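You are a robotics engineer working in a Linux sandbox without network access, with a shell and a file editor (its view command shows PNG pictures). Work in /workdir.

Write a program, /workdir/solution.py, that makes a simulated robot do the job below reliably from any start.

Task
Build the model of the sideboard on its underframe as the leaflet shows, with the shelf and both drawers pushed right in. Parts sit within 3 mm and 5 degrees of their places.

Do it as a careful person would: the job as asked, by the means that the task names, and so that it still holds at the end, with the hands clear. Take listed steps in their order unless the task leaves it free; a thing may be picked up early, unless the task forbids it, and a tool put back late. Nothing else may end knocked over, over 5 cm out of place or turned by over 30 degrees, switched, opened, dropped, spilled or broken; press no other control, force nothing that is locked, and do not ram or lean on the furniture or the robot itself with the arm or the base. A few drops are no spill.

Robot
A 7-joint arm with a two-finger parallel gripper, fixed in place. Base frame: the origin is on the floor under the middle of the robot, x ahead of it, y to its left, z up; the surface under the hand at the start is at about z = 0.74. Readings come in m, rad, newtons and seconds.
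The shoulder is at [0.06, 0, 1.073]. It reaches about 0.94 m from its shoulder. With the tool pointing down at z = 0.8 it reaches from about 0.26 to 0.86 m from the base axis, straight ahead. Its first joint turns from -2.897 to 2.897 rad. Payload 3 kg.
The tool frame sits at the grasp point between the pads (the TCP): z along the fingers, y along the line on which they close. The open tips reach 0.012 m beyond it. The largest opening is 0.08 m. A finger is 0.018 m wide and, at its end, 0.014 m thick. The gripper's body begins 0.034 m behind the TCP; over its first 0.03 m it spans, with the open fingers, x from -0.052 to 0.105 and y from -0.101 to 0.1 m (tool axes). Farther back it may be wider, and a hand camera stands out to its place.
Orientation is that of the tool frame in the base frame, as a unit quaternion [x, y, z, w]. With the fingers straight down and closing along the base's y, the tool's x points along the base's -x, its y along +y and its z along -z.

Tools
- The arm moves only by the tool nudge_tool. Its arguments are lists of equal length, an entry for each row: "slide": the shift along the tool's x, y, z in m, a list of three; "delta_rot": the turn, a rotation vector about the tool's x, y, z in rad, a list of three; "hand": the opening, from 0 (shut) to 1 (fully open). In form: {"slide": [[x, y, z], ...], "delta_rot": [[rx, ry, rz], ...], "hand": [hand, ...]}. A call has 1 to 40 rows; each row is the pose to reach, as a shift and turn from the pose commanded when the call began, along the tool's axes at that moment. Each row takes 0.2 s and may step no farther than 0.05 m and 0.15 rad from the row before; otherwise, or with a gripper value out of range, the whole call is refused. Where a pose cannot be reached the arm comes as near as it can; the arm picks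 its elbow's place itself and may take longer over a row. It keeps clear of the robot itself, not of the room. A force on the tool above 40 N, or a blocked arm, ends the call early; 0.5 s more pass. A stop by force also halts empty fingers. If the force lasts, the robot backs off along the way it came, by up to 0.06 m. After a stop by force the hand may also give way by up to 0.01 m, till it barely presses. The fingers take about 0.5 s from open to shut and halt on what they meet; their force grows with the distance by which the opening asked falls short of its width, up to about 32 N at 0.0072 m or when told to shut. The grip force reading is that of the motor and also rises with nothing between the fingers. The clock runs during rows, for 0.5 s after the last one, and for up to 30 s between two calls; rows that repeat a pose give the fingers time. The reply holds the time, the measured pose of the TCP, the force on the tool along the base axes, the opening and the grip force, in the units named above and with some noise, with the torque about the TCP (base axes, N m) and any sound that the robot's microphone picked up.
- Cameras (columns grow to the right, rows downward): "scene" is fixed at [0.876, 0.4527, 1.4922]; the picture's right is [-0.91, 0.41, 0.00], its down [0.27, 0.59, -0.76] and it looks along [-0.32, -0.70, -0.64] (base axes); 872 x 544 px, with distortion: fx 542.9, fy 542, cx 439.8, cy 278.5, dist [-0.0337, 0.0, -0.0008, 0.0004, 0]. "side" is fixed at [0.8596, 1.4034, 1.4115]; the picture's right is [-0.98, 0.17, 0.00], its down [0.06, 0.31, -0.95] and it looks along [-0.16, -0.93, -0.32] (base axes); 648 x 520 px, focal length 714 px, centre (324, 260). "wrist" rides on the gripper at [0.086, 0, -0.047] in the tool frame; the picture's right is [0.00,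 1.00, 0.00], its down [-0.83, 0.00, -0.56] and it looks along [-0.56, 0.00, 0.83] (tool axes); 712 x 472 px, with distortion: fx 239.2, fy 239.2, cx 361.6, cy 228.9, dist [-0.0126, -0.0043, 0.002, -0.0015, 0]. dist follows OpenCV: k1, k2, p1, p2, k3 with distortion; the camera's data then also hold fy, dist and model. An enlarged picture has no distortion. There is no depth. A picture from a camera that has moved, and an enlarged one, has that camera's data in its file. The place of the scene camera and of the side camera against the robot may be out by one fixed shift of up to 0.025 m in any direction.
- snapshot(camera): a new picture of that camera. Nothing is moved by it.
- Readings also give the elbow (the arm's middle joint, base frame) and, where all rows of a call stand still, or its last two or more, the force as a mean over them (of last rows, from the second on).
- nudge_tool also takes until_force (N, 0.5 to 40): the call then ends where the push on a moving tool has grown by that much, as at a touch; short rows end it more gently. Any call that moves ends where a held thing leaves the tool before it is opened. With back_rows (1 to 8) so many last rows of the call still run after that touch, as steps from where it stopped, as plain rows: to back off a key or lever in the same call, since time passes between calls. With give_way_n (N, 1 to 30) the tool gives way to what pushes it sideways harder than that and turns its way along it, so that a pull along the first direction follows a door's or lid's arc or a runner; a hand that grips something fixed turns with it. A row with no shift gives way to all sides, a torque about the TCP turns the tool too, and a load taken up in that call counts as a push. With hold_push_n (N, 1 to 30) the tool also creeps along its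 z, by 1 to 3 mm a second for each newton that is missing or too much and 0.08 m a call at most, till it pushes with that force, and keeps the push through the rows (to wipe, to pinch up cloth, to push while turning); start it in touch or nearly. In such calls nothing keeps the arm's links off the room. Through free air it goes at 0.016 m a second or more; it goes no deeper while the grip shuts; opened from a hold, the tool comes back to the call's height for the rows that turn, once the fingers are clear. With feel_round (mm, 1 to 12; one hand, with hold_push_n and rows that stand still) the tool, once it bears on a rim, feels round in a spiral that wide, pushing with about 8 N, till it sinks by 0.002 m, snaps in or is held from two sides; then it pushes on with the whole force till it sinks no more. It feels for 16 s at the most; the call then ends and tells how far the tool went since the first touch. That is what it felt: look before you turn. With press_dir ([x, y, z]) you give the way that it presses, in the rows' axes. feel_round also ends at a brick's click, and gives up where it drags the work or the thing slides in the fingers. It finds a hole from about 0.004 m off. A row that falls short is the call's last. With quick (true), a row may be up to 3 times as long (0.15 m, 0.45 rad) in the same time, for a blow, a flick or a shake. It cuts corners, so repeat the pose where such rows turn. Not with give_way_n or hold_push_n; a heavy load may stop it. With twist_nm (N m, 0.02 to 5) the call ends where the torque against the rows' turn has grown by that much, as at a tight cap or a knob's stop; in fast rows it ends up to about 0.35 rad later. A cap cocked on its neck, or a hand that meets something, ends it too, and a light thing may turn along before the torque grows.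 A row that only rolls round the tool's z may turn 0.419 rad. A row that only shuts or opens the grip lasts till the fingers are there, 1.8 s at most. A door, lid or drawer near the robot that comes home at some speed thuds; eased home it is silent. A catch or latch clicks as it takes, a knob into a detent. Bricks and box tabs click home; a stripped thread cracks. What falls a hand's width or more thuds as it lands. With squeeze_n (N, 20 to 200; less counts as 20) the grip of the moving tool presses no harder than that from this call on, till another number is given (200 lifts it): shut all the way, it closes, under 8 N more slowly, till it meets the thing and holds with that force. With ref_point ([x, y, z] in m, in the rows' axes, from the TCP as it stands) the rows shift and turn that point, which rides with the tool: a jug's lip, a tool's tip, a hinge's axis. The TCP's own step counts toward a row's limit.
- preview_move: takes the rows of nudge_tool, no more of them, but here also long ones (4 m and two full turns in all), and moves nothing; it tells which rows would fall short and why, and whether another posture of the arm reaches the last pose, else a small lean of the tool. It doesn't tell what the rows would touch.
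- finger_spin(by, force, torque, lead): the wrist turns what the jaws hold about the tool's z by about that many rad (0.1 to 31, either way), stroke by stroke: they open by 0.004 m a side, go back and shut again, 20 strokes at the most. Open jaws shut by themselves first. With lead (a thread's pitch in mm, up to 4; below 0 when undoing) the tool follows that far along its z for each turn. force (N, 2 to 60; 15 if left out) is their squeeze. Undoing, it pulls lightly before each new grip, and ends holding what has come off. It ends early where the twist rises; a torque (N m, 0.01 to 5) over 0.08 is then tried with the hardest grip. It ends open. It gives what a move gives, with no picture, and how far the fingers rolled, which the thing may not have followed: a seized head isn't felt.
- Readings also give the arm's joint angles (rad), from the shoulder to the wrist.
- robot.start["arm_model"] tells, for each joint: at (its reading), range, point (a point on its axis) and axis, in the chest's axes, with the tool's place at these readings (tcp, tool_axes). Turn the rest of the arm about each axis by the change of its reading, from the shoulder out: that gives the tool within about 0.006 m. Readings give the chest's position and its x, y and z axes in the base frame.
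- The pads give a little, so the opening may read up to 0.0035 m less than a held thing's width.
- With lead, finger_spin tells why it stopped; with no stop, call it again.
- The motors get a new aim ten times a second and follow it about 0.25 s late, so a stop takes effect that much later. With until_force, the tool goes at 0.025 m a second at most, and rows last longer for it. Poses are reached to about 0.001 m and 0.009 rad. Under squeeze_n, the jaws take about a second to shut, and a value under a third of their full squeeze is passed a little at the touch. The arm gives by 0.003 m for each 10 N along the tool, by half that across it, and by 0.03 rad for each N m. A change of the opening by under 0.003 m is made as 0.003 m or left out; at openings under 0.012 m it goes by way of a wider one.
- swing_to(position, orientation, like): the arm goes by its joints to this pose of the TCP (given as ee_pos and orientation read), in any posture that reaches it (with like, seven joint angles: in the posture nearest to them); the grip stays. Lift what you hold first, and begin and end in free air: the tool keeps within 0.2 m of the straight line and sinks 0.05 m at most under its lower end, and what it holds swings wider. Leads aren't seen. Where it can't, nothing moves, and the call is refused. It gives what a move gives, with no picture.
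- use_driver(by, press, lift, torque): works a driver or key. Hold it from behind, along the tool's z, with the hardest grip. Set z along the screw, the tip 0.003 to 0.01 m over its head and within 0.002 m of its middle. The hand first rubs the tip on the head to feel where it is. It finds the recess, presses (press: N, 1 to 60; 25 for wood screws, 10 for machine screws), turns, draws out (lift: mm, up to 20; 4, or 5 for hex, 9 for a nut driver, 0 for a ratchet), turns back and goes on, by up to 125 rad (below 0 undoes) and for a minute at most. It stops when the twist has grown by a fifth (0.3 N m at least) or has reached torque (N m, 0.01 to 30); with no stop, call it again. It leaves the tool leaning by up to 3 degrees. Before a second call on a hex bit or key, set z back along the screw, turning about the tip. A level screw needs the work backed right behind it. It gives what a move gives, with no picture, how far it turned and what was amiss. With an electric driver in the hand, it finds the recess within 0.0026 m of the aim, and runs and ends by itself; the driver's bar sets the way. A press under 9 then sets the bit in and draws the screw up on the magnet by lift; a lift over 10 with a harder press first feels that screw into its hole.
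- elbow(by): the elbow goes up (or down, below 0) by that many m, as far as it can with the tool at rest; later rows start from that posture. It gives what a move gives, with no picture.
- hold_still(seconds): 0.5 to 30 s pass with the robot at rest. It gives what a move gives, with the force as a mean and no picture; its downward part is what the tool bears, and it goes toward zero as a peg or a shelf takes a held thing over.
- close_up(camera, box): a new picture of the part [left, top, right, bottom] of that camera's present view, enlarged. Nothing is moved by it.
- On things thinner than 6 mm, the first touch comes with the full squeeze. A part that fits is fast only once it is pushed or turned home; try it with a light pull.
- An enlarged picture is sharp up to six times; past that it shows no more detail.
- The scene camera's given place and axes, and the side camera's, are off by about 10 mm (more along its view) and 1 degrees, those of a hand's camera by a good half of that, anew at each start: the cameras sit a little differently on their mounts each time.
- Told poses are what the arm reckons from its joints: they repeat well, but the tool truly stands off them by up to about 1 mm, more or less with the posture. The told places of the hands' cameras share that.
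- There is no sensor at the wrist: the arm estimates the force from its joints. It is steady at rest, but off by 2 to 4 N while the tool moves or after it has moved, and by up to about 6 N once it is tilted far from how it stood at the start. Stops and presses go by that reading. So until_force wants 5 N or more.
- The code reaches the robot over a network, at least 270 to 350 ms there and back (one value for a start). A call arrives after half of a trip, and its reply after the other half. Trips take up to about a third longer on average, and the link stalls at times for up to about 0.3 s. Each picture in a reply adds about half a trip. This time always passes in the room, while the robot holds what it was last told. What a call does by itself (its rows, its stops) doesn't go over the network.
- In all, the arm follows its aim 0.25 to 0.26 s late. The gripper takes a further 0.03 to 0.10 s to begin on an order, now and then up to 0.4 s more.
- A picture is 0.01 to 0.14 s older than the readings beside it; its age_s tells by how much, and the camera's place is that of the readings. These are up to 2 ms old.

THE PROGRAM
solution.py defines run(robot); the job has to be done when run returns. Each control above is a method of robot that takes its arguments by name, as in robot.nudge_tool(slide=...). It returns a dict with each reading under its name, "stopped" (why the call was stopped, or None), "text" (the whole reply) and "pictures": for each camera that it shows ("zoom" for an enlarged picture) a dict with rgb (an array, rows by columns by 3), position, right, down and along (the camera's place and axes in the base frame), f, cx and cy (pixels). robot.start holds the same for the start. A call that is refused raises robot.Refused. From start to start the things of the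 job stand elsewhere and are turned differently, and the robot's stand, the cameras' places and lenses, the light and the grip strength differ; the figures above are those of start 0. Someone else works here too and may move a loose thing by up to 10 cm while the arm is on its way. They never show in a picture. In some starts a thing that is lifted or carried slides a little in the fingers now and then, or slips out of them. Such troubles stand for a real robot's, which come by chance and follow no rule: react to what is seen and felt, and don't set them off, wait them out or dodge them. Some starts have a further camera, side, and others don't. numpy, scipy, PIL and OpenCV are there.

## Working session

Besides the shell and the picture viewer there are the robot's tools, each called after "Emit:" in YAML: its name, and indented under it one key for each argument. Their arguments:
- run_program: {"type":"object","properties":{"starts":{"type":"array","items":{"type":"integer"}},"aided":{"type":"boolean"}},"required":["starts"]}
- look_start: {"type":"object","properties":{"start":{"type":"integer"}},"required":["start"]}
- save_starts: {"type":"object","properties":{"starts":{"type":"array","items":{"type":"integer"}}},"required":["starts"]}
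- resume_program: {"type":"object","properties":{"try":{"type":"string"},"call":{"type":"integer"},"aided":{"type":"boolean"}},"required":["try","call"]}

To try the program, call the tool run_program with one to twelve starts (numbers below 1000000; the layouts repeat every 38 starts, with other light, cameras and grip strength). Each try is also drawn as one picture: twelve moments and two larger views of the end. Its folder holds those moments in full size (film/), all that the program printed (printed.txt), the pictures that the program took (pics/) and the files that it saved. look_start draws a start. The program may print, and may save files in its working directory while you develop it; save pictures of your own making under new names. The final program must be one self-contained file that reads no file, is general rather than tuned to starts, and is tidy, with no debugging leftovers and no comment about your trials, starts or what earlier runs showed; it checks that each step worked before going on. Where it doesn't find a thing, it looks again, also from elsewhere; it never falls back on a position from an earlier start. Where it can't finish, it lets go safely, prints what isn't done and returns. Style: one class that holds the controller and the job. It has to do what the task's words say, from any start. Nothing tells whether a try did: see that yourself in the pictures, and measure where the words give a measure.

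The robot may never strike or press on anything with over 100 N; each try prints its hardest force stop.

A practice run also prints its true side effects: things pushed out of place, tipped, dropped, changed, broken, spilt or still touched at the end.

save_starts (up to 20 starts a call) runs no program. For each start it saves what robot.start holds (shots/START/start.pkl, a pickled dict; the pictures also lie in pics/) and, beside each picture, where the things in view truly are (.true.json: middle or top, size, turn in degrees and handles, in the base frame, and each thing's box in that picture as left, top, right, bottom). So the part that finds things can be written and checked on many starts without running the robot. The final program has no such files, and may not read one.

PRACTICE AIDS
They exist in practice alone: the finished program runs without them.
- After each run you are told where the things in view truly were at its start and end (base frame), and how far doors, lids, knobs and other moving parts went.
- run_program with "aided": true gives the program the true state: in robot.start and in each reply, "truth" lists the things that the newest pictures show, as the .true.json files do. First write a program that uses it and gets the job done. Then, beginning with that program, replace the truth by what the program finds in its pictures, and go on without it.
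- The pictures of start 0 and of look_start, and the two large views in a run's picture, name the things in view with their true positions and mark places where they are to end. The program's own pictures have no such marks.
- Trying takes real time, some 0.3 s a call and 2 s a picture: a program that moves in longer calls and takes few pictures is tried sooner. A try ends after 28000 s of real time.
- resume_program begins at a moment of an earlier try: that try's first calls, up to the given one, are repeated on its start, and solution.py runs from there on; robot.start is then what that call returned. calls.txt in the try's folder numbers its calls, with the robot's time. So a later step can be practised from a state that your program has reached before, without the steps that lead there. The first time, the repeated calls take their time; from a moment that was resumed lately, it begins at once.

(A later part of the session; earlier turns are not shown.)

View /tmp/m105.png

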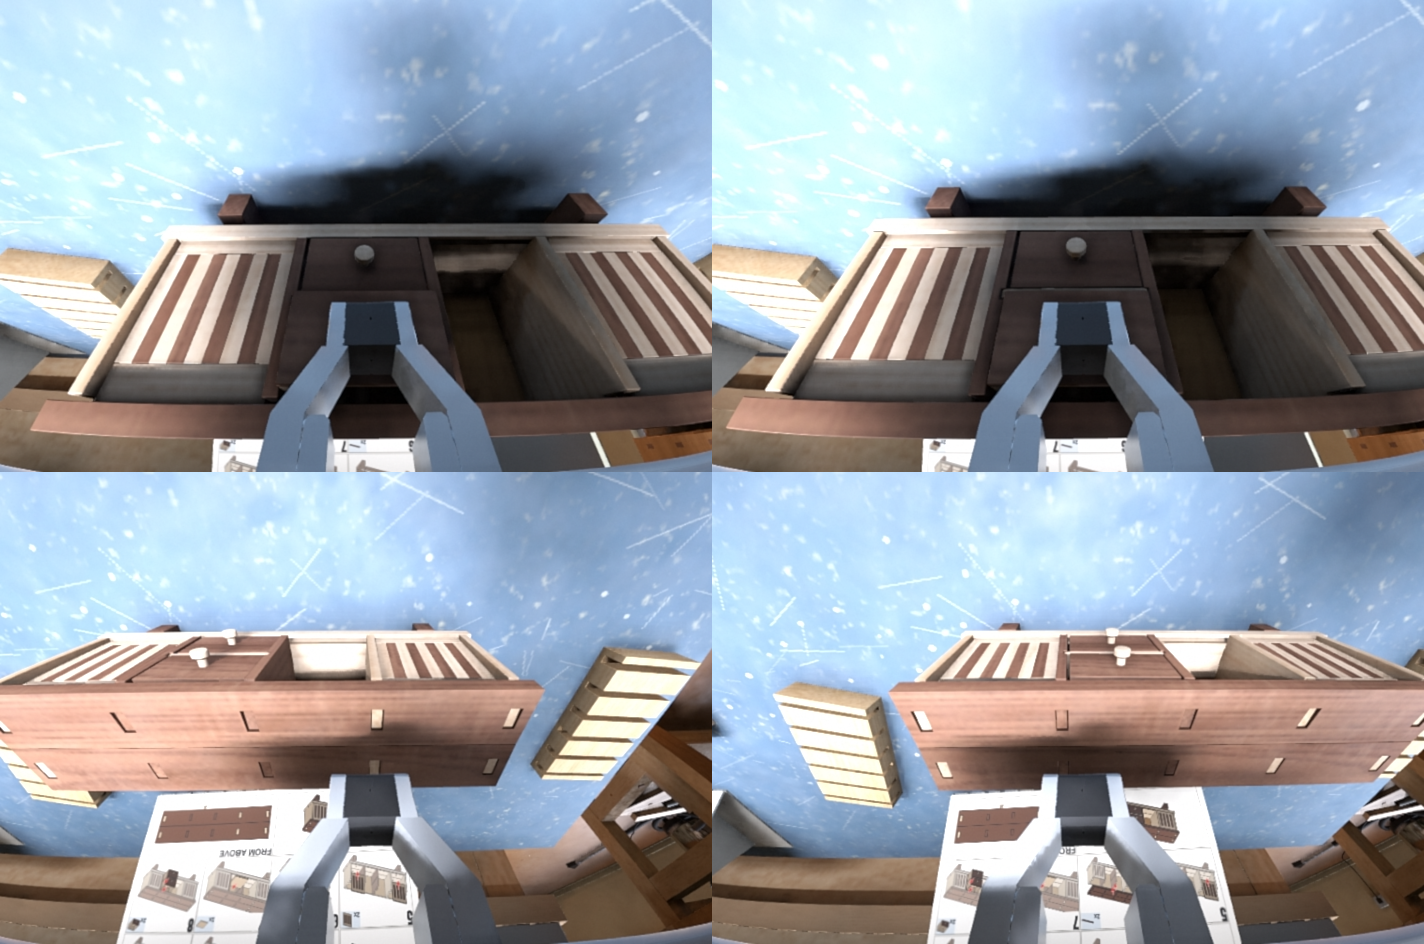

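```bash
cd /workdir && cat src/65_handle.py | sed -n 1,330p
```

```text
    # ------------------------------------------------------------ handling

    def effort(self, tool, opening, *without):
        """Near zero where the arm gets to this pose with ease and the hand has room, above one where not."""
        table = flat(0, 0, self.table), np.array([box(3000, 3000, (-600, -4))])
        hands = [(shifted(tool, UP * height), hand_boxes(opening)) for height in (0, 0.04)]
        room = clearance(hands, self.solids(*without) + [ROBOT_COLUMN, table], 0.02)
        failures = sum(norm((tool - failed)[:3, 3]) < 0.01 and norm(rotvec(inv(tool) @ failed)) < 0.3 for failed in self.failed_grips)
        return (max(strain(tool), strain(shifted(tool, UP * 0.07)), 0.3 * cramp(to_polar(tool)), (0.235 - stretch(tool)) / 0.02) + 0.45 * failures
                + 0.03 * abs(to_polar(tool)[3]) + max(0, 4 * MM - room) / (2 * MM) + 0.1 * (1 - room / 0.02))

    def take(self, part, grip):
        """Look at a part from above its grip, close on it and lift it; tells whether that worked."""
        base = part.base or part
        self.opening = grip.opening
        goal = part.pose @ grip.pose
        self.travel(within_reach(shifted(goal, UP * 0.07)), goal, within_reach(shifted(goal, UP * 0.08)))
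        view = self.look(apply(base.pose, SHAPES[base.kind].points) if base is not part else None)
        if not self.locate(view, base):
            self.seek(base)
            return False
        if base is not part:
            part.pose = self.place_in_slot(view, part)
            if norm(rotvec(inv(goal) @ part.pose @ grip.pose)) > 1:
                return False
        goal = part.pose @ grip.pose
        depth = apply(part.pose, corners(SHAPES[part.kind]))[:, 2].max() - goal[2, 3] + 0.015
        self.line(shifted(goal, UP * (depth + 4 * MM)))
        if self.reach_down(goal):
            self.set_hand(0)
            if abs(self.reply["gripper_width"] - grip.width + 1.5 * MM) < 2.6 * MM:
                off = inv(self.tool()) @ goal
                self.hold = pose(off[:3, 3] * (1, 0, 1), rotvec(off) * (0, 1, 0)) @ inv(grip.pose)
                self.held, self.grip, part.base = part, grip, None
                self.line(within_reach(shifted(self.aim, UP * 0.05)), 0.012)
                self.check_hold(self.look())
                if base is part:
                    self.make_room()
                return True
            self.set_hand(grip.opening)
        self.failed_grips.append(goal)
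        self.line(within_reach(shifted(self.aim, UP * 0.05)))
        return False

    def place_in_slot(self, view, part):
        """Where a part stands in its slot; one that has been put back there may lean, and may stand anywhere along it or on its side."""
        def along_slot(rest):
            shape, others = join([(SHAPES[part.kind], rest)]), self.solids(part)
            fits = [fit_pose([view], shape, part.pose @ pose((0, y * MM, 0), (0, lean, 0)), others, spread)
                    for y in range(-42, 43, 3) for lean in (-0.14, -0.055, 0, 0.055, 0.14)]
            fit = max(fits, key=lambda fit: fit.worth * (1.4 if rest is EYE and norm((fit.pose - part.pose)[:3, 3]) < 4 * MM else 1))
            fit.pose = fit.pose @ rest
            return fit

        if not part.handled or abs(part.pose[2, 2]) < 0.5:
            return self.measure([view], part, np.array([0.3, 2, 0.2, 2, 4, 4]) * MM).pose
        spread = np.array([1.3, 2, 0.2, 2, 104, 14]) * MM
        near, far = self.measure([view], part, spread, (MM, 0, 0, 0, 0.17, 0)), along_slot(EYE)
        log('     SLOT %.0f %.0f' % (near.worth, far.worth), pv(inv(near.pose) @ far.pose))  #DEV
        best = far if far.worth > 1.3 * max(near.worth, 150) else near
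        if part.kind in PANELS and part.base is not self.model and best.worth < 400:
            _, width, height = np.ptp(SHAPES[part.kind].hull, axis=0)
            sideways = along_slot(pose((0, height / 2, width / 2), (np.pi / 2, 0, 0)))
            log('     SLOT side %.0f' % sideways.worth)  #DEV
            best = sideways if sideways.worth > 1.8 * max(best.worth, 250) else best
        return best.pose

    def reach_down(self, goal):
        """Bring the open fingers down to a grip; where their tips get to the table, they end just clear of it."""
        gap = lowest_point(goal, self.opening) - self.table
        if gap > 1.2 * MM:
            return self.line(goal, 4 * MM, until_force=9)
        goal = shifted(goal, -UP * (gap + 0.6 * MM))
        if not self.line(shifted(goal, UP * 3.5 * MM), 4 * MM, 0, until_force=9):
            return False
        self.line(goal, 0.8 * MM, free=False)
        return self.line(shifted(goal, UP * (self.tool()[2, 3] - goal[2, 3] + 0.9 * MM)), free=False)

    def make_room(self):
        """Take the part in the hand a little aside if it hangs close beside something."""
        def room(tool):
            return clearance(placed(SHAPES[self.held.kind], tool @ self.hold) + [(tool, hand_boxes(WIDEST))], others, 0.02)

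        others = self.solids()
        if room(self.aim) < 8 * MM:
            self.line(max((shifted(self.aim, way) for way in 7 * np.c_[TAPS[5:], np.zeros(8)]), key=room), 0.005)

    def has_slid(self):
        """Is the part in the hand far from where it was gripped?"""
        return apart(SHAPES[self.held.kind], self.hold, inv(self.grip.pose)) > 8 * MM

    def carrying(self, where):
        """The tool pose that puts the part in the hand at this pose."""
        return where @ inv(self.hold)

    def sight(self, base, seat, aside, *then):
        """From beside the seat, see both the part in the hand and the thing that is to take it."""
        for _ in range(3):
            self.travel(self.carrying(base.pose @ shifted(seat, aside)), *[self.carrying(base.pose @ shifted(seat, way)) for way in then])
            if self.locate(self.check_hold(self.look()), base):
                return
            self.seek(base)
        raise Stuck(f"the {base.kind} can't be made out")

    def steady(self, goal):
        """Go to the goal, and turn off it and back till the tool's attitude is right for the part in it."""
        self.line(goal)
        levers = apply(self.hold, corners(SHAPES[self.held.kind]))
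        for _ in range(4):
            error = rotvec(inv(goal) @ self.tool())
            if norm(np.cross(error, levers)).max() < 0.65 * MM:
                break
            self.send([goal @ pose(turn=-error / norm(error) * 0.012)] + [goal] * 2)

    def height_over(self, target):
        """How far the part in the hand has still to sink, at its highest corner."""
        points = corners(SHAPES[self.held.kind])
        return (apply(self.tool() @ self.hold, points) - apply(target, points))[:, 2].max()

    def enter(self, target, rim):
        """Tap round till the part is past a rim of its seat; gives where the seat proved to be."""
        def over(spot, height):
            return self.carrying(shifted(spot, UP * (rim + height)))

        if not self.line(over(target, 3 * MM), 8 * MM, 0, until_force=9):
            return None
        self.steady(over(target, 2.5 * MM))
        for x, y in TAPS:
            spot = target @ flat(x, y)
            lift = [over(spot, 2 * MM)] * 3 if x or y else []
            self.send(lift + [over(spot, height * MM) for height in (0.5, -1.5, -3, -3)], free=False)
            log('     TAP %s rim %.1f at %.1f %.1f left %.1f' % (self.held.kind, rim / MM, x / MM, y / MM, (self.height_over(target) - rim) / MM))  #DEV
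            if self.height_over(target) < rim - 1.4 * MM:
                return spot
        return None

    def lower(self, base, seat, rims, aside, rest=0.0):
        """Lower the part in the hand into its seat and let go; tells whether it went in.

        rims are the heights (mm) over the seat at which it has to find its way, rest where it is let go.
        """
        part, rest = self.held, (rest + 0.3) * MM
        for _ in range(3):
            self.sight(base, seat, np.add(aside, (0, 0, rims[0] + 28)) * MM, UP * (rims[0] + 25) * MM, 0 * UP, UP * 0.07)
            target = base.pose @ seat
            self.line(self.carrying(shifted(target, UP * (rims[0] + 25) * MM)), 0.04, 0)
            for rim in rims:
                target = self.enter(target, rim * MM)
                if target is None:
                    break
            else:
                self.line(self.carrying(shifted(target, UP * rest)), 2 * MM, free=False, until_force=8)
                if "board" in part.kind:
                    self.measure_hold(self.look())
                log('     LEFT %.1f' % ((self.height_over(target) - rest) / MM))  #DEV
                if self.height_over(target) < rest + (1.6 if base is self.model else 8) * MM:
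                    self.let_go(base, seat)
                    return True
            self.line(shifted(self.aim, UP * (rims[0] * MM + 0.02 - self.height_over(base.pose @ seat))), 0.01, free=False)
        return False

    def let_go(self, base=None, seat=None, away=UP * 0.07):
        part = self.held
        part.pose, part.base, part.seat = self.tool() @ self.hold, base, seat
        self.held = None
        if base is self.model and part.kind in PANELS:
            self.cage()
        self.set_hand(self.grip.opening)
        self.line(within_reach(shifted(self.aim, away)), 0.015)

    def cage(self):
        """Keep the fingers close beside a panel, without holding it, till it stands at rest."""
        self.set_hand(8.5 * MM)
        self.send([self.aim] * 4, free=False)

    def sits_well(self, part, spread, search):
        """Look at a part that was let go and tell whether it is in its seat."""
        view = self.look()
        part.pose = part.base.pose @ part.seat
        self.locate(view, part.base)
        fit = self.measure([view], part, np.array(spread) * MM, np.array(search) * MM)
        off = unseated(SHAPES[part.kind], fit.pose, part.pose)
        log('     SITS %s off %.1f sup %.2f' % (part.kind, off / MM, fit.support))  #DEV
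        if off > 2.2 * MM:
            part.pose = fit.pose
        return fit.support > 0.5 and off <= 2.2 * MM

    def free_spot(self, solids, tools, *spots, yaws=(0, -0.4, 0.4)):
        """A pose on the table, its y turned so from straight away, with room for these solids and easy for these tool poses."""
        bare = np.uint8(height_map(self.solids() + [ROBOT_COLUMN], 0) == 0)
        rooms = np.minimum(cv2.distanceTransform(bare, cv2.DIST_L2, 5) * MAP_CELL, self.ground + 0.03)
        spots = np.array([*spots] + [flat(*from_polar(bearing, distance, 0)[:2, 3], self.table, bearing - np.pi / 2 + yaw)
                                     for bearing in to_polar(self.model.pose)[0] + np.arange(-1, 1.01, 0.08)
                                     for distance in np.arange(0.34, 0.72, 0.03) for yaw in yaws])
        room = rooms[cells_of(carried(filling(solids, 0.02), spots))].min(1)
        behind = apply(inv(self.model.pose), spots[:, :3, 3])[:, 1] > -0.03
        merits = (np.minimum(room, 0.07) - 0.2 * (room < 0.005) - 0.03 * behind
                  - 0.02 * norm(spots[:, :3, 3] - self.aim[:3, 3]) - 0.05 * np.abs(norm(spots[:, :2, 3] - SHOULDER[:2]) - 0.53))
        best, most = None, -np.inf
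        for k in np.argsort(-merits):
            if merits[k] > most + 0.008:
                merit = merits[k] - 0.06 * sum(self.effort(spots[k] @ tool, WIDEST) for tool in tools)
                best, most = (spots[k], merit) if merit > most else (best, most)
        return best

    def free_slots(self, kind):
        """The racks and their empty slots in which a part of this kind can stand."""
        racks = [rack for rack in self.things if kind in RACK_CONTENTS.get(rack.kind, ()) or kind in PANELS and rack.kind in RACK_CONTENTS]
        return [(rack, in_slot(k)) for rack in racks for k in range(6)
                if all(norm((other.seat - in_slot(k))[:3, 3]) > 0.01 for other in self.members(rack))]

    def best_slot(self):
        """The best slot for the part in the hand, if there is one that the hand gets to, now and to take the part again."""
        def effort(rack, seat):
            again = min(self.effort(rack.pose @ seat @ turn @ next_grip(self.held.kind, EYE), 0.016) for turn in (EYE, HALF_TURN))
            return max(self.effort(self.carrying(rack.pose @ seat), self.grip.opening), again - 0.6)

        slots = [(rack, seat @ turn) for rack, seat in self.free_slots(self.held.kind) for turn in (EYE, HALF_TURN)]
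        return min((slot for slot in slots if effort(*slot) < 1.2), default=None,
                   key=lambda slot: effort(*slot) + 8 * slot[1][0, 3] + (self.held.kind not in RACK_CONTENTS[slot[0].kind]))

    def set_down(self):
        """Put the part in the hand away: a plate into a rack or on its end where the hand can, anything else flat on the table."""
        part, slot = self.held, self.hold[2, 2] < -0.3 and self.best_slot()
        part.handled = True
        with suppress(Stuck):
            if slot and self.lower(*slot, (22,), (0, 0, 0)):
                part.pose = part.base.pose @ part.seat
                return
        if part.kind == "shelf" and self.hold[2, 0] < 0:
            self.hold = self.hold @ HALF_TURN
        stands = part.kind in PLATES and self.hold[2, 2] < -0.5
        rest = EYE if stands else min(lying(part.kind), key=lambda rest: self.carrying(rest)[2, 2])

        def tool_on(spot):
            tool = self.carrying(spot @ rest)
            return shifted(tool, UP * (0.3 * MM + max(0, spot[2, 3] - lowest_point(tool, WIDEST))))

        homes = [thing.home for thing in self.things if "board" in thing.kind and "board" in part.kind]
        spot = self.free_spot([(rest, SHAPES[part.kind].hull[None])], [tool_on(EYE), next_grip(part.kind, rest)],
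                              *homes, *[home @ HALF_TURN for home in homes], yaws=np.arange(12) * np.pi / 6 if part.kind in PLATES else (0, -0.4, 0.4))
        log('NOTE down', 'stands' if stands else 'lies', to_polar(tool_on(spot)), 'effort %.2f then %.2f' % (self.effort(tool_on(spot), WIDEST), self.effort(spot @ next_grip(part.kind, rest), WIDEST)), pv(inv(self.model.pose) @ spot))  #DEV
        self.travel(within_reach(shifted(tool_on(spot), UP * 0.04)), tool_on(spot))
        self.check_hold(self.look())
        self.line(shifted(tool_on(spot), UP * 0.012))
        self.line(shifted(tool_on(spot), UP * 3 * MM), 3 * MM, 0, free=False, until_force=10)
        self.line(shifted(self.aim, UP * -3.3 * MM), 0.9 * MM, free=False)
        self.let_go()
        part.pose = spot @ rest

    def spare_grip(self, part, where):
        """The best grip by which to move a part that is at this pose: its effort, the like pose that it counts from, and the grip."""
        def trouble(effort, _, grip):
            return effort + (effort > 1) + grip.pose[2, 2] - 4 * grip.pose[2, 3] + grip.toll

        options = [(self.effort(where @ turn @ grip.pose, grip.opening, part), where @ turn, grip) for turn in like_poses(part.kind)
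                   for grip in spare_grips(part.kind) if (where @ turn @ grip.pose)[2, 2] < -0.5]
        return min(options, default=(np.inf, where, None), key=lambda option: trouble(*option))

    def drag(self, part, worst):
        """Draw a part, under the tips of the shut fingers, to where gripping it takes less effort than this; tells whether it could."""
        def room(way):
            return clearance(placed(SHAPES[part.kind], shifted(part.pose, way)), others, 0.002)

        def trouble(tool, way):
            tip = apply(tool, (0, 0, 0.012))
            efforts = [self.effort(shifted(tool, way * share), 0, part) for share in np.linspace(0, 1, 1 + int(np.ceil(norm(way) / 0.05)))]
            return max(efforts) + 5 * norm(tip - middle) + 20 * (tip[2] - middle[2])

        others, middle = self.solids(part) + [ROBOT_COLUMN], apply(part.pose, SHAPES[part.kind].hull.mean(0))
        ways = []
        for heading in (flat(0, 0, 0, yaw_of(self.model.pose) + angle)[:3, 0] for angle in np.arange(16) * np.pi / 8):
            free = itertools.takewhile(lambda way: room(way) > room(0) - 2 * MM and self.ground[cells_of(middle + way)] > min(0, self.ground[cells_of(middle)] - 0.005),
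                                       np.outer(np.arange(0.015, 0.3, 0.015), heading))
            ways += [(self.spare_grip(part, shifted(part.pose, way))[0], way) for way in list(free)[::-4]]
        tools = [from_polar(*to_polar(pose(tip + 2 * MM * UP))[:3], twist, *lean) @ at_mm(0, 0, -12 - 12 * norm(lean))
                 for tip in upper_face(part.kind, part.pose) for twist in np.arange(-6, 13) * np.pi / 12
                 for lean in ((0, 0), (0, -0.45), (0, 0.45), (-0.4, 0), (0.4, 0))]
        tools = sorted(tools, key=lambda tool: trouble(tool, 0 * UP))[:40]
        for effort, way in sorted((option for option in ways if option[0] <= worst), key=lambda option: min(option[0], 99) + 3 * norm(option[1])):
            tool = min(tools, key=lambda tool: trouble(tool, way))
            if trouble(tool, way) < 2.2:
                break
        else:
            return False
        log('NOTE drag', way, to_polar(tool), 'trouble %.2f' % trouble(tool, way), 'then %.2f' % effort)  #DEV
        self.opening = 0
        self.travel(within_reach(shifted(tool, UP * 0.07)), tool, shifted(tool, way))
        self.line(shifted(tool, UP * 0.012))
        for _ in range(4):
            self.line(shifted(self.aim, UP * -0.024), 3 * MM, free=False, until_force=6)
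            left = (shifted(tool, way) - self.aim)[:3, 3] * (1, 1, 0)
            start = shifted(self.aim, left * min(1, 4 * MM / norm(left)))
            self.send(rows_between(self.aim, start, 1.5 * MM) + rows_between(start, shifted(self.aim, left), 8 * MM), free=False, hold_push_n=6)
            if not self.reply["stopped"]:
                break
        self.aim, self.aim_doubt = self.tool(), 1.0
        part.pose = shifted(part.pose, (self.aim - tool)[:3, 3] * (1, 1, 0))
        self.line(within_reach(shifted(self.aim, UP * 0.07)), 0.015)
        self.opening = WIDEST
        self.seek(part)
        return True

    def bring_near(self, part):
        """Move a part that can't be gripped as its seat asks to a place where it can."""
        effort, part.pose, grip = self.spare_grip(part, part.pose)
        log('NOTE near effort %.2f' % effort, grip and pv(grip.pose), grip and to_polar(part.pose @ grip.pose))  #DEV
        if effort > (2 if part.base else 1.2) and self.drag(part, np.inf if effort > 2.6 else effort - 0.3):
            return
        if effort > 2.6:
            raise Stuck(f"the hand has no room to take the {part.kind}")
        if self.take(part, grip):
            self.set_down()
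```

```bash
cd /workdir && sed -n 1,200p src/70_job.py
```

```text
    # ------------------------------------------------------------ the steps of the leaflet

    def mount(self, kind, seats, grips, put_in, prepare=None):
        """Fetch a part of this kind and put it into one of the seats, anew if it doesn't sit well."""
        def effort(part, grip):
            return self.effort(part.pose @ grip.pose, grip.opening, part)

        def trouble(part, seat, grip):
            tool = self.model.pose @ seat @ grip.pose
            polar = to_polar(tool)
            return (effort(part, grip) + to_polar(part.pose)[1] + strain(tool) + 0.05 * abs(polar[3])
                    + 0.2 * cramp(polar - (0, 0.1, 0, 0, 0, 0)))

        parts = [part for part in self.all_of(kind) if part.base is not self.model]
        for _ in range(30):
            part, seat, grip = min(itertools.product(parts, seats, grips), key=lambda option: trouble(*option))
            parts, misplaced, origin = [part], part.base is self.model, (part.base, part.pose)
            log('MOUNT', kind, 'effort %.2f' % effort(part, grip), 'polar', to_polar(part.pose @ grip.pose))  #DEV
            if misplaced and effort(part, grip) > 3:
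                if kind in self.inspect():
                    break
                return
            try:
                if not misplaced and effort(part, grip) > (2 if part.handled else np.clip(self.spare_grip(part, part.pose)[0], 1.2, 2)):
                    self.bring_near(part)
                    continue
                if prepare and not misplaced:
                    prepare()
                if self.take(part, grip) and not (misplaced or self.has_slid()) and put_in(part, seat):
                    return
                if self.held:
                    self.set_down()
            except Lost:
                if self.recover(part, *origin, seat):
                    return
        raise Stuck(f"a {kind} could not be put in")

    def recover(self, part, base, origin, seat):
        """Find a part that has slipped out of the fingers; tells whether it fell into its seat."""
        self.ck('lost')  #DEV
        shape, seated = SHAPES[part.kind], self.model.pose @ seat
        part.handled = False
        self.set_hand(self.grip.opening)
        self.line(within_reach(shifted(self.aim, UP * 0.07)))
        slots = [rack.pose @ seat for rack, seat in self.free_slots(part.kind)]
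        self.seek(part, *[where for where in (origin, seated, *slots) if norm((where - part.pose)[:2, 3]) < 0.05])
        if apart(shape, part.pose, seated) < 2.2 * MM:
            part.base, part.seat, part.pose = self.model, seat, seated
        elif base is not self.model and apart(shape, part.pose, origin) < 4 * MM:
            part.base = base
        return part.base is self.model

    def fit_board(self, kind, y):
        """The second board of a pair is let go early, since the first is in the fingers' way."""
        top, second = kind == "top board", y < 0
        seats = [at_mm(0, y, 133, yaw) for yaw in (0, 180)] if top else [at_mm(0, y, 36, 180 * second)]
        depth = 4.5 if second else 9

        def put_in(part, seat):
            return (self.lower(self.model, seat, (10.5 if top else 8,), (0, -95 - y, 0), depth + 0.3 if second else 0)
                    and self.sits_well(part, (0.5, 0.5, 2, 10, 10, 4), (0, 0, 6, 0, 40, 0)))
        self.mount(kind, seats, board_grips(depth, 17 if top and not second else 0), put_in, (lambda: self.right_panels(y)) if top else None)

    def fit_upright(self, kind, x, yaws):
        def put_in(part, seat):
            return (self.lower(self.model, seat, (10.5,), (-11 if x > 0 else 11, 0, 0))
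                    and self.sits_well(part, (0.5, 0.5, 1, 5, 15, 10), (0, 0, 0, 0, 80, 0)))
        self.mount(kind, [at_mm(x, 0, 36.5, yaw) for yaw in yaws], face_grips(kind), put_in)

    def fit_panel(self, kind, x, y):
        def stands(part):
            return self.sits_well(part, (0.5, 0.7, 1, 5, 15, 6), (0, 0, 0, 0, 130, 0))

        def put_in(part, seat):
            if not self.lower(self.model, seat, (92, 6), (0, -np.sign(y) * 11, 0)):
                return False
            if stands(part):
                return True
            self.stand_up(part)
            return stands(part)
        self.mount(kind, [at_mm(x, y, 41, yaw) for yaw in (90, -90)], face_grips(kind), put_in)

    def stand_up(self, panel):
        """Bring a panel that leans in its groove upright between the fingers."""
        log('NOTE stand up', panel.kind, pv(inv(self.model.pose @ panel.seat) @ panel.pose))  #DEV
        grip = min((panel.seat @ tool_at(0, 0, 90, yaw) for yaw in (90, -90)), key=lambda grip: abs(to_polar(self.model.pose @ grip)[3] - 0.5))
        self.opening = 0.034
        self.travel(shifted(self.model.pose @ grip, UP * 0.06), self.model.pose @ grip)
        self.locate(self.look(), self.model)
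        self.line(shifted(self.model.pose @ grip, UP * 0.025))
        if self.line(self.model.pose @ grip, 4 * MM, until_force=6):
            for opening in (0.028, 0.022, 0.016):
                self.set_hand(opening)
            self.cage()
            self.set_hand(0.014)
        self.line(shifted(self.aim, UP * 0.06), 0.015)

    def right_panels(self, y):
        """See to it that the panels on this side of the model stand straight, as the top board's groove asks."""
        panels = [part for part in self.members(self.model) if part.kind in PANELS and part.seat[1, 3] * y > 0]
        for _ in range(4):
            for part in panels:
                part.pose = self.model.pose @ part.seat
            view = self.view_model(tool_at(0, 1.7 * y + 20, 250, 90))
            fits = [self.measure([view], part, np.array([0.5, 0.7, 1, 5, 15, 6]) * MM, (0, 0, 0, 0, 0.13, 0)) for part in panels]
            leaning = [part for part, fit in zip(panels, fits) if apart(SHAPES[part.kind], fit.pose, part.pose) > 2.5 * MM]
            log('NOTE panels', ' '.join('%.1f/%.2f' % (apart(SHAPES[part.kind], fit.pose, part.pose) / MM, fit.support) for part, fit in zip(panels, fits)))  #DEV
            if not leaning:
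                return
            for part in leaning:
                self.stand_up(part)
        raise Stuck("the panels don't stand straight")

    def level_shelf(self):
        """Rest the shelf's far edge on the table and sink the hand, so that the shelf swings up in the fingers.

        Its near end rides up a little along the pads as it does.
        """
        spot = self.free_spot([(EYE, np.array([box(90, (-70, 35), 1)]))], [tool_at(0, -45, 28, 90)]) @ at_mm(0, 30, 0)
        pivot, hand = (inv(self.hold) @ SHELF_PIVOT)[:3, 3], (spot @ tool_at(0, 0, 0, 90))[:3, :3]

        def shelf_at(slope):
            return spot @ pose(turn=(-slope, 0, 0)) @ at_mm(0, 0, 2.5) @ SHELF_LEVEL

        slopes = np.linspace(np.arcsin(-self.hold[2, 2]), np.radians(17), 16)
        rows = [pose(apply(shelf_at(slope), pivot), hand) @ inv(SHELF_PIVOT) for slope in slopes]
        self.travel(shifted(rows[0], UP * 0.03), rows[0], rows[-1], shifted(rows[-1], UP * 0.05))
        self.line(shifted(rows[0], UP * 2 * MM), 5 * MM, until_force=8)
        self.send(rows + rows[-1:], free=False)
        self.hold = inv(rows[-1]) @ shelf_at(slopes[-1]) @ pose((0.5 * MM, 0, 0), (0, -0.046, 0))
        self.line(shifted(self.aim, UP * 0.05), 0.012)
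        view = self.look()
        view.hand = view.hand[:1]
        self.hold = inv(view.tool) @ search_pose([view], SHAPES["shelf"], view.tool @ self.hold, [], (2.5 * MM, 0, 0, 0, 0.035, 0), 8)
        self.check_hold(view)

    def shove(self, view, point):
        """How far the model has been pushed back or tipped at this point of it."""
        shape, others, where = self.whole(self.model), self.solids(self.model, *self.members(self.model)), self.model.pose
        found = search_pose([view], shape, where @ at_mm(0, 3, 0), others, (0, 7 * MM, 0, 0.04, 0, 0), 8)
        fit = fit_pose([view], shape, found, others, np.array([1 * MM, 4 * MM, 1 * MM, 0.03, 0.002, 0.02]), where)
        log('     shove sup %.2f %s' % (fit.support, pv(inv(where) @ fit.pose)))  #DEV
        return apply(inv(where) @ fit.pose, point)[1] - point[1] if fit.support > 0.45 else 0.01

    def slide_in(self, seat):
        """Slide the part in the hand into its bay, as far as the hand can go, and let go.

        How it sits in the fingers is seen from a little lower, where no edge of the model lies behind its far end.
        """
        def before(way, lower=0.0):
            return self.carrying(self.model.pose @ shifted(seat, (0.7 * aside, -way, 0.7 * (up + MM) - lower)))

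        def gets_to(way):
            self.line(before(way), 2.5 * MM, free=False, until_force=10)
            view, hold = self.look(), self.hold
            self.measure_hold(view, far=False)
            moved, self.hold = apart(SHAPES[self.held.kind], hold, self.hold), hold
            shove = self.shove(view, seat[:3, 3] * (1, 0, 1) - (0, 0.045, 0))
            log('     SLIDE %.0f at %.1f %.1f shove %.1f held %.1f' % (way / MM, aside / MM, up / MM, shove / MM, moved / MM))  #DEV
            return shove < 1.5 * MM + 0.1 * (BAY_DEPTH - way) and moved < 2 * MM + 0.2 * (BAY_DEPTH - way)

        stand_off = (0, -BAY_DEPTH - 0.026, -0.01), (0, -0.02, 0), (0, -0.045, 0.025)
        self.sight(self.model, seat, *stand_off)
        for up, aside in TAPS[:5]:
            self.line(before(BAY_DEPTH + 8 * MM, 0.01), 5 * MM)
            if not self.locate(self.check_hold(self.look()), self.model):
                self.sight(self.model, seat, *stand_off)
            self.line(before(BAY_DEPTH + 7 * MM), 5 * MM)
            self.steady(before(BAY_DEPTH + 3 * MM))
            if all(gets_to(BAY_DEPTH - depth * MM) for depth in (4, 12)):
                break
            self.line(before(BAY_DEPTH + 8 * MM), 5 * MM, 0)
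        else:
            self.line(before(BAY_DEPTH + 0.025), 5 * MM)
            return False
        others, fingers = self.solids(), hand_boxes(WIDEST)
        way = next((way for way in np.arange(20, 60) * MM if clearance([(before(way), fingers)], others) > 2 * MM), 0.06)
        log('     way %.1f' % (way / MM))  #DEV
        self.line(before(way), 4 * MM, free=False, until_force=10)
        self.let_go(self.model, seat, self.model.pose[:3, :3] @ (0, -0.025, 0.025))
        return True

    def view_model(self, tool, points=None):
        """Look at the model from this pose in its frame, and bring it up to date."""
        for _ in range(3):
            self.travel(within_reach(self.model.pose @ tool))
            view = self.look(None if points is None else apply(self.model.pose, points))
            if self.locate(view, self.model):
                return view
            self.seek(self.model)
        raise Stuck("the model can't be made out")

    def sticks_out(self, part, way):
        """How far the shelf or a drawer, thought to be about this way out of its bay, is seen to stand out."""
        part.pose = self.model.pose @ shifted(part.seat, (0, -way, 0))
        front = np.array([box((-50, 128), (-60 - way / MM, -30), (30, 144))])
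        view = self.view_model(tool_at(BAYS[2], -14, 190, 90), filling([(EYE, front)], 1))
        along = np.abs(part.seat[1, :3])
        fit = self.measure([view], part, np.r_[0.5 * MM + 4 * MM * along, 0.01, 0.01, 0.01], np.r_[8 * MM * along, 0, 0, 0],
                           *[self.model.pose @ part.seat] * bool(0 < way < 0.012))
```

```bash
cd /workdir && python3 - <<'E'
from PIL import Image, ImageDraw
d='runs/048_start102/pics/'
ns=[214,216,218,222,230,233,240,245,254,261,263,270,276,281,288,293,298,303,308,314]
ims=[Image.open(d+f'{n}_wrist.png').convert('RGB').resize((400,265)) for n in ns]
M=Image.new('RGB',(1600,265*5))
for i,m in enumerate(ims):
    ImageDraw.Draw(m).text((4,4),str(ns[i]),fill='yellow'); M.paste(m,((i%4)*400,(i//4)*265))
M.save('/tmp/m102.png')
E
grep -n "def seek" -A62 src/60_handle.py
```

```text
34:    def seek(self, base, *likely):
35-        """Look round for a thing that isn't made out where it stood; these poses of it are likely.
36-
37-        If it proves to be there after all, it only shows faintly from where it was looked at.
38-        """
39-        bearing, radius = to_polar(base.pose @ pose(SHAPES[base.kind].hull.mean(0)))[:2]
40-        views = []
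41-        for reach, least, tour in ((0.16, 0.72, ((-0.12, -0.06, 0.5), (0, 0.05, 0), (0.12, -0.06, -0.5))),
42-                                   (0.3, 0.58, ((0.2, 0.04, -1.2), (0, -0.16, 0), (-0.2, 0.04, 1.2)))):
43-            for sideways, outward, twist in tour:
44-                near = np.clip(radius + outward, 0.32, 0.72)
45-                self.travel(from_polar(bearing + sideways / near, near, self.table + 0.29, twist))
46-                views.append(self.look())
47-            pickle.dump((views, self.things, [t is base for t in self.things].index(True), likely, self.table), open('seek%04d.pkl' % self.robot.n, 'wb'))  #DEV
48-            fit = self.best_pose(views, base, reach, likely)
49-            log('NOTE seek', base.kind, fit and '%.2f %s w%.0f' % (fit.support, pv(fit.pose), fit.worth))  #DEV
50-            if fit and fit.support > least and fit.worth * fit.support > 200:
51-                base.faint = apart(SHAPES[base.kind], base.pose, fit.pose) < 2.5 * MM
52-                self.shift_whole(base, fit.pose)
53-                if base.kind == "drawer":
54-                    self.tell_front(views, base)
55-                return
56-            likely += (fit.pose,) if fit else ()
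57-        raise Stuck(f"the {base.kind} was not found again")
58-
59-    def best_pose(self, views, base, reach, likely):
60-        """The best fit of a thing near where it was last known; a part may also lean on something or stand on edge."""
61-        shape, without, is_model = self.whole(base), [base, *self.members(base)], base is self.model
62-        others, middle = self.solids(*without), apply(base.pose, shape.hull.mean(0))
63-        known = join([(SHAPES[thing.kind], thing.pose) for thing in self.things if self.stands(thing, without)])
64-        misleading = self.solids(base, *(thing for thing in self.things if thing.kind != "leaflet"))
65-        if base.kind in PLATES:
66-            misleading += [(thing.pose, PANEL_TOP) for thing in self.things if thing.kind in PANELS and thing.base and thing is not base]
67-        views = [ignoring(view, known, misleading) for view in views]
68-
69-        def found(rest, levels, count):
70-            return self.find(views, shape, levels, middle, reach, self.things if is_model else without, is_model, rest, count)[:2]
71-
72-        def settled(poses):
73-            fits = (settle(views, shape, where, others) for where in poses)
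74-            return [fit for fit in fits if clearance([(fit.pose, shape.hull.mean(0) + np.zeros((1, 2, 3)))], others) > 0.5 * MM]
75-
76-        def top_down(rest):
77-            heights = apply(rest, corners(shape))[:, 2] / MM
78-            return np.arange(heights.max(), heights.min() + (3 if np.ptp(heights) < 60 else -4), -8)
79-
80-        def merit(fit):
81-            return fit.worth * fit.support
82-
83-        rest = lying(base.kind)[0]
84-        fits = found(rest, (36, 47, 144) if is_model else LEVELS.get(base.kind, top_down(rest)), 10)
85-        for fit in fits:
86-            fit.worth *= 1.15
87-        if base.kind in PARTS:
88-            fits += settled(fit.pose for fit in fits) + [settle(views, shape, where, others) for where in likely]
89-            if max((fit.support for fit in fits if fit.worth > 300), default=0) < 0.8:
90-                guesses = sorted((fit for rest in leaning(base.kind) for fit in found(rest, top_down(rest), 3)), key=merit)
91-                fits += settled(fit.pose for fit in guesses[-14:])
92-        if not fits:
93-            return None
94-        best = max(fits, key=merit)
95-        where = max((best.pose @ turn for turn in like_poses(base.kind)), key=lambda where: where[2, 2])
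96-        sides = [fit_pose(views, shape, where @ turn, others, np.full(6, 0.2 * MM)) for turn in (EYE, HALF_TURN)]
```

View /tmp/m102.png

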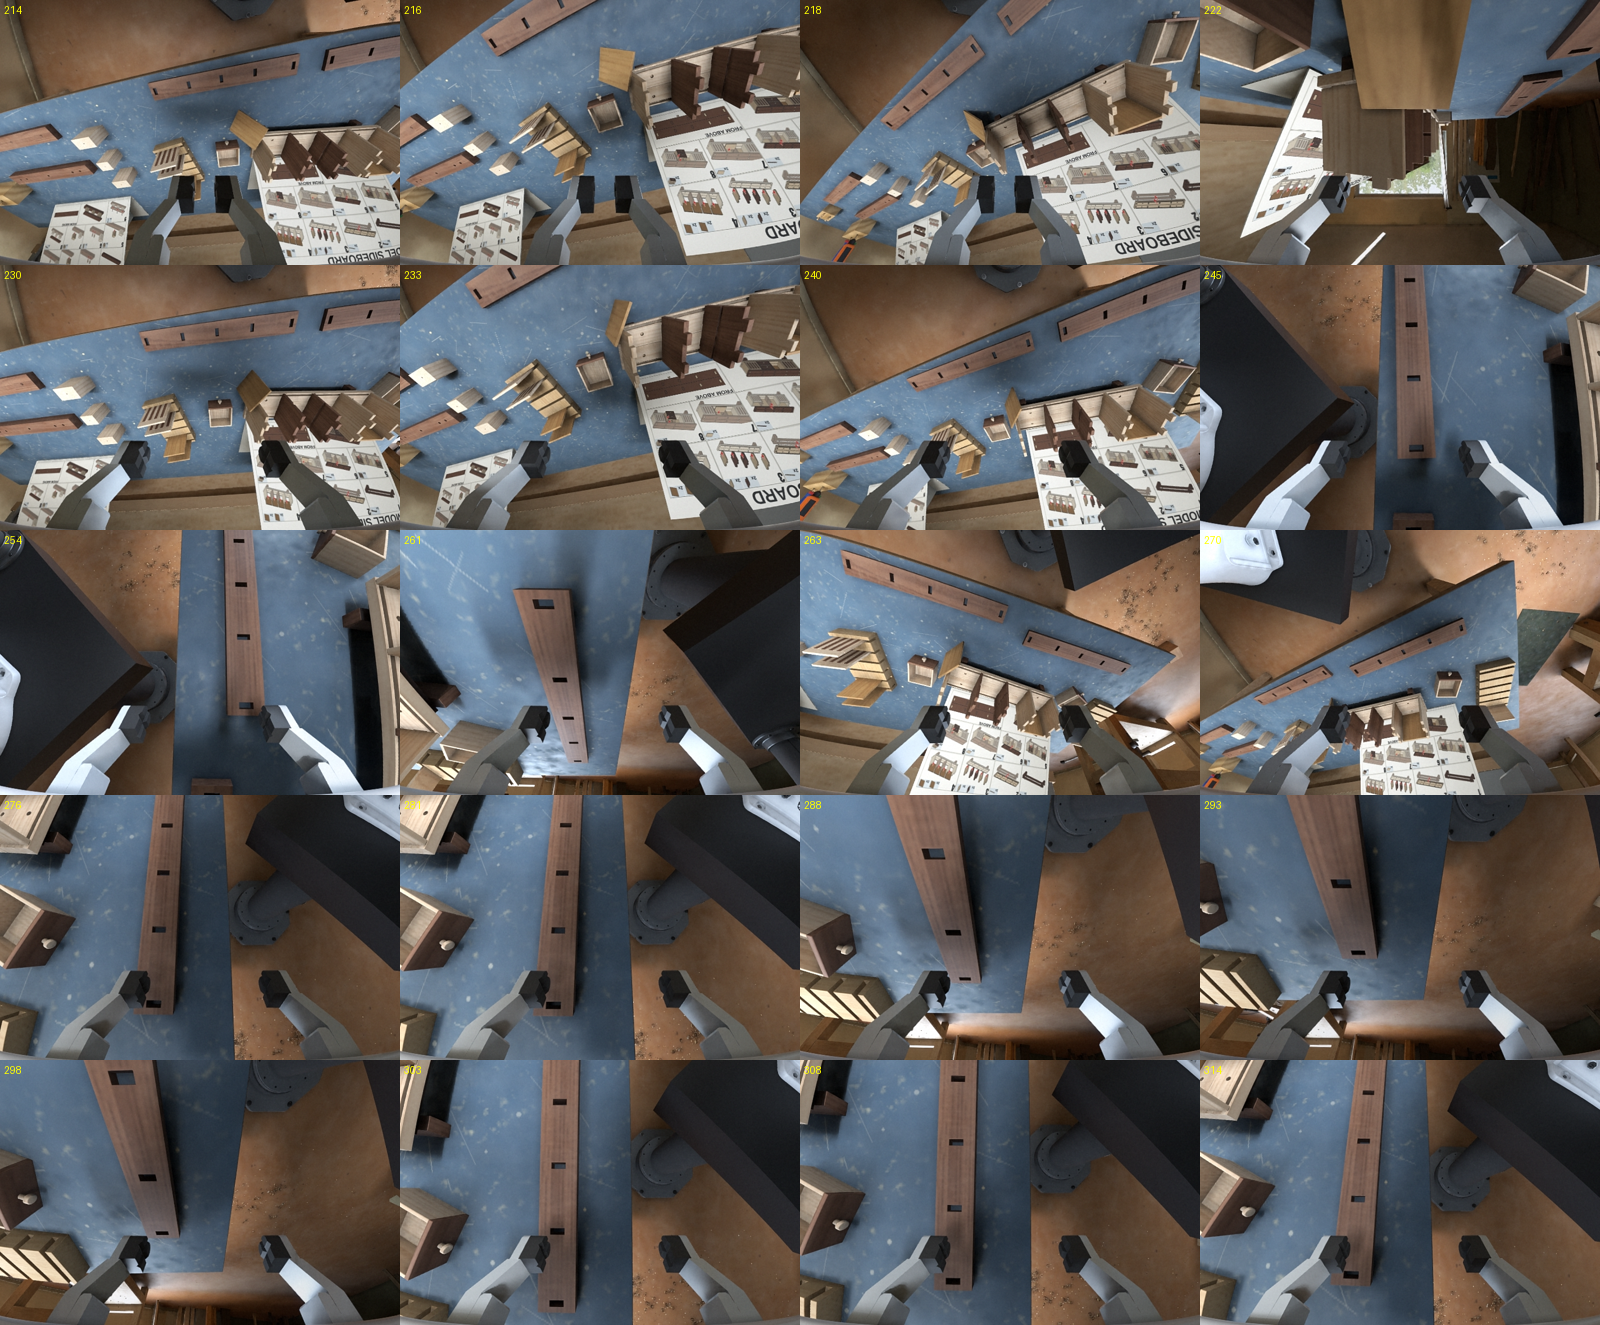

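```bash
cd /workdir && cat dev.py | head -60; sed -n 1,33p src/60_handle.py; grep -n "def look" -A22 src/50_robot.py; grep -n "class View\|def view_of\|def make_view" -A16 src/30_vision.py | head -50; grep -n "def ignoring" -A16 src/*.py | cut -d- -f3- ; grep -n "def leaning" -A14 src/*.py | cut -d- -f3-; cat runs/048_start102/pics/230_wrist.json; ls -d runs/*_start26 runs/*_start64
```

```text
import pickle,sys,glob,time,json
exec(compile(''.join(open(f).read() for f in sorted(glob.glob('/workdir/src/[0-8]*.py'))),'src','exec'))
log=print
from mont import mont
from truth import truth
np.set_printoptions(suppress=True,precision=2,linewidth=200)
def surveys():
    return {int(f.split('start')[1].split('/')[0]):f for f in sorted(glob.glob('runs/00[89]*/survey.pkl'))}
def middle(s):
    sc=pickle.load(open(f'shots/{s%38}/start.pkl','rb'))['pictures']['scene']; q=sc['position']+sc['along']*(0.74-sc['position'][2])/sc['along'][2]
    return from_polar(np.arctan2(q[1],q[0]-.06),0.45,0)[:3,3]
def draw(v,items,scale=1,col=(0,255,0)):
    im=cv2.resize(v.image[...,::-1].clip(0,255).astype(np.uint8),None,fx=scale,fy=scale,interpolation=cv2.INTER_CUBIC)
    for sh,w,oth in items:
        for u in project(v,apply(w,sh.points[visible_edges(v,sh,w,oth)])):
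            cv2.circle(im,tuple((((u+0.5)*scale-0.5)*16).astype(int)),12,col,-1,cv2.LINE_AA,4)
    return im
def load_pics(run):
    out=[]
    for f in sorted(glob.glob(f'runs/{run}/pics/*.json')):
        if 'true' in f: continue
        d=json.load(open(f)); d['file']=f[:-5]+'.png'; out.append(d)
    return out
def get_pic(d):
    p={k:(np.array(v) if isinstance(v,list) else v) for k,v in d.items()}; p['rgb']=cv2.imread(d['file'])[...,::-1]; return p
def job_at(f):
    j=Sideboard.__new__(Sideboard); vars(j).update(pickle.load(open(f,'rb'))); return j
def pv(a):
    return '[%s | %s]' % (' '.join('%.2f' % v for v in a[:3, 3] * 1e3), ' '.join('%.1f' % v for v in rotvec(a) * 1e3))
def view_at(run,n,j,opening):
    f=glob.glob(f'runs/{run}/pics/{n:03d}_*.json'); f=[x for x in f if 'true' not in x and ('wrist' in x or 'zoom' in x)][0]
    d=json.load(open(f)); d['file']=f[:-5]+'.png'
    return make_view(get_pic(d),opening,j.correction)
def ck_of(run,label):
    n=[int(l.split()[1]) for l in open(f'runs/{run}/log.txt') if l.startswith('CK') and label+' real' in l][-1]
    return job_at(f'runs/{run}/ck{n:04d}.pkl')
    def measure(self, views, part, spread, search=None, *also):
        """Fit a part to the views, where it is thought to be, at these poses and at the best place of a search; nothing is changed by it."""
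        shape, others = SHAPES[part.kind], self.solids(part)
        starts = [part.pose, *also] + ([] if search is None else [search_pose(views, shape, part.pose, others, search)])
        return self.likeliest(views, part, shape, [fit_pose(views, shape, where, others, spread, part.pose) for where in starts])

    def likeliest(self, views, part, shape, fits):
        """The fit of a part that suits the views best together with all that it leaves in sight."""
        def worth(fit):
            cover = [(at, boxes + np.array([[-MM], [MM]])) for at, boxes in placed(shape, fit.pose)]
            return fit.worth + sum(fit_pose(views, self.whole(base, part), base.pose, self.solids(part, base, *self.members(base)) + cover, LYING).worth
                                   for base in self.members(None) if base is not part)

        if all(apart(shape, fits[0].pose, fit.pose) < 1.5 * MM for fit in fits):
            return fits[-1]
        log('     likeliest', ' '.join('%.1f:%.2f/%.0f/%.0f' % (apart(shape, fits[0].pose, fit.pose) / MM, fit.support, fit.worth, worth(fit)) for fit in fits))  #DEV
        return max(fits, key=worth)

    def locate(self, view, base):
        """Bring a thing on the table, with all that sits in it, up to date from this view; tells whether it is made out."""
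        level = flat(*base.pose[:2, 3], self.table, yaw_of(base.pose))
        rest = inv(level) @ base.pose if apart(SHAPES[base.kind], level, base.pose) > 4 * MM else EYE
        shape, others = join([(self.whole(base), rest)]), self.solids(base, *self.members(base))
        for reach, least in ((4 * MM, 0.4 if base.faint else 0.55), (12 * MM, 0.66)):
            where = search_pose([view], shape, base.pose @ inv(rest), others, np.array([1, 1, 0, 0, 0, 6]) * reach)
            fit = fit_pose([view], shape, where, others, LYING, level)
            log('     locate %s sup %.2f n%d d %s' % (base.kind, fit.support, fit.count, pv(rest @ inv(base.pose) @ fit.pose)))  #DEV
            if fit.count >= 40 and fit.support > least:
                self.shift_whole(base, fit.pose @ rest)
                base.faint = False
                return True
        return False

210:    def look(self, points=None):
211-        """A view from the wrist, enlarged to these points if any are given."""
212-        reply = None
213-        if points is not None:
214-            view = self.lens
215-            view.pose = self.tool() @ CAMERA_MOUNT @ self.correction
216-            size = np.array(view.image.shape[1::-1])
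217-            pixels = project(view, points)
218-            pixels = pixels[in_picture(view, pixels)]
219-            if len(pixels):
220-                low, high = pixels.min(0), pixels.max(0)
221-                half = size / 2 * np.clip(((high - low + 30) / size).max(), 0.17, 1)
222-                middle = np.clip((low + high) / 2, half, size - half)
223-                if half[0] < 0.42 * size[0]:
224-                    reply = self.robot.close_up(camera="wrist", box=np.r_[middle - half, middle + half].astype(int).tolist())
225-        reply = reply or self.robot.snapshot(camera="wrist")
226-        view = make_view(next(iter(reply["pictures"].values())), self.reply["gripper_width"], self.correction)
227-        self.offsets.append(view.tool[:3, 3] - self.reply["ee_pos"])
228-        change = np.median(self.offsets[-9:], 0) - self.offset
229-        self.offset, self.aim = self.offset + change, shifted(self.aim, change)
230-        if self.held:
231-            view.hand += placed(SHAPES[self.held.kind], view.tool @ self.hold)
232-        return view
src/35_find.py:33:def ignoring(view, shape, solids):
    """The view without the edges of a shape in the base frame, and without all that these solids cover."""
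    ignored = drawn(view, shape, EYE, visible_edges(view, shape, EYE, []), 2) + (covered(view, solids, 2.0) > 0.1)
    return SimpleNamespace(**{**vars(view), "ignored": ignored})


def top_view(view, grid):
    """The picture as if all that it shows lay on the grid, and where that is in sight."""
    pixels = project(view, grid).astype(np.float32)
    return sample(view.image, pixels), in_picture(view, pixels) & (sample(covered(view, view.hand, 0.2), pixels) < 0.1)


def brightness(views, points, others):
    """The mean brightness of each row of points, over the views that show them all."""
    found = []
    for view in views:
        pixels = project(view, points)
src/25_kit.py:120:def leaning(kind):
    """Poses of a part that has come to rest on or against something."""
    if kind in PLATES:
        tilts = [(0, 0)] + [tilt for angle in (10, 25, 40, 57, 73, 90) for tilt in ((-angle, 0), (0, angle))]
        return [lying(kind, *tilt, height)[0] for tilt in tilts for height in (0, 14, 30, 47) if height != 14 or not any(tilt)]
    tilts = [(0, 0), (0, 4), (0, 8), (0, 13), (0, 20)] + [(angle, 0) for angle in (15, -15, 35, -35, 55, -55)]
    return [lying(kind, *tilt, height)[0] for tilt in tilts for height in (0, 11, 24, 38) if not any(tilt) or height in (0, 38)]


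SHELF_LEVEL = pose(turn=[[0, 1, 0], [0, 0, -1], [-1, 0, 0]])
SHELF_PIVOT = at_mm(0, 0, 4)
SHELF_GRIPS = [make_grip(tool_at(0, 0, 69.5, 180, 52) @ inv(SHELF_PIVOT), 74.4, 10)]
BAY_DEPTH = 80.9 * MM

{"position": [0.4202, 0.0076, 1.0774], "right": [-0.5973, 0.802, -0.0019], "down": [0.6614, 0.4938, 0.5646], "along": [0.4537, 0.336, -0.8254], "f": 239.2, "cx": 361.6, "cy": 228.9, "fy": 239.2, "dist": [-0.0126, -0.0043, 0.002, -0.0015, 0], "model": "radial", "age_s": 0.037}runs/031_start26
runs/032_start26
runs/044_start64
```

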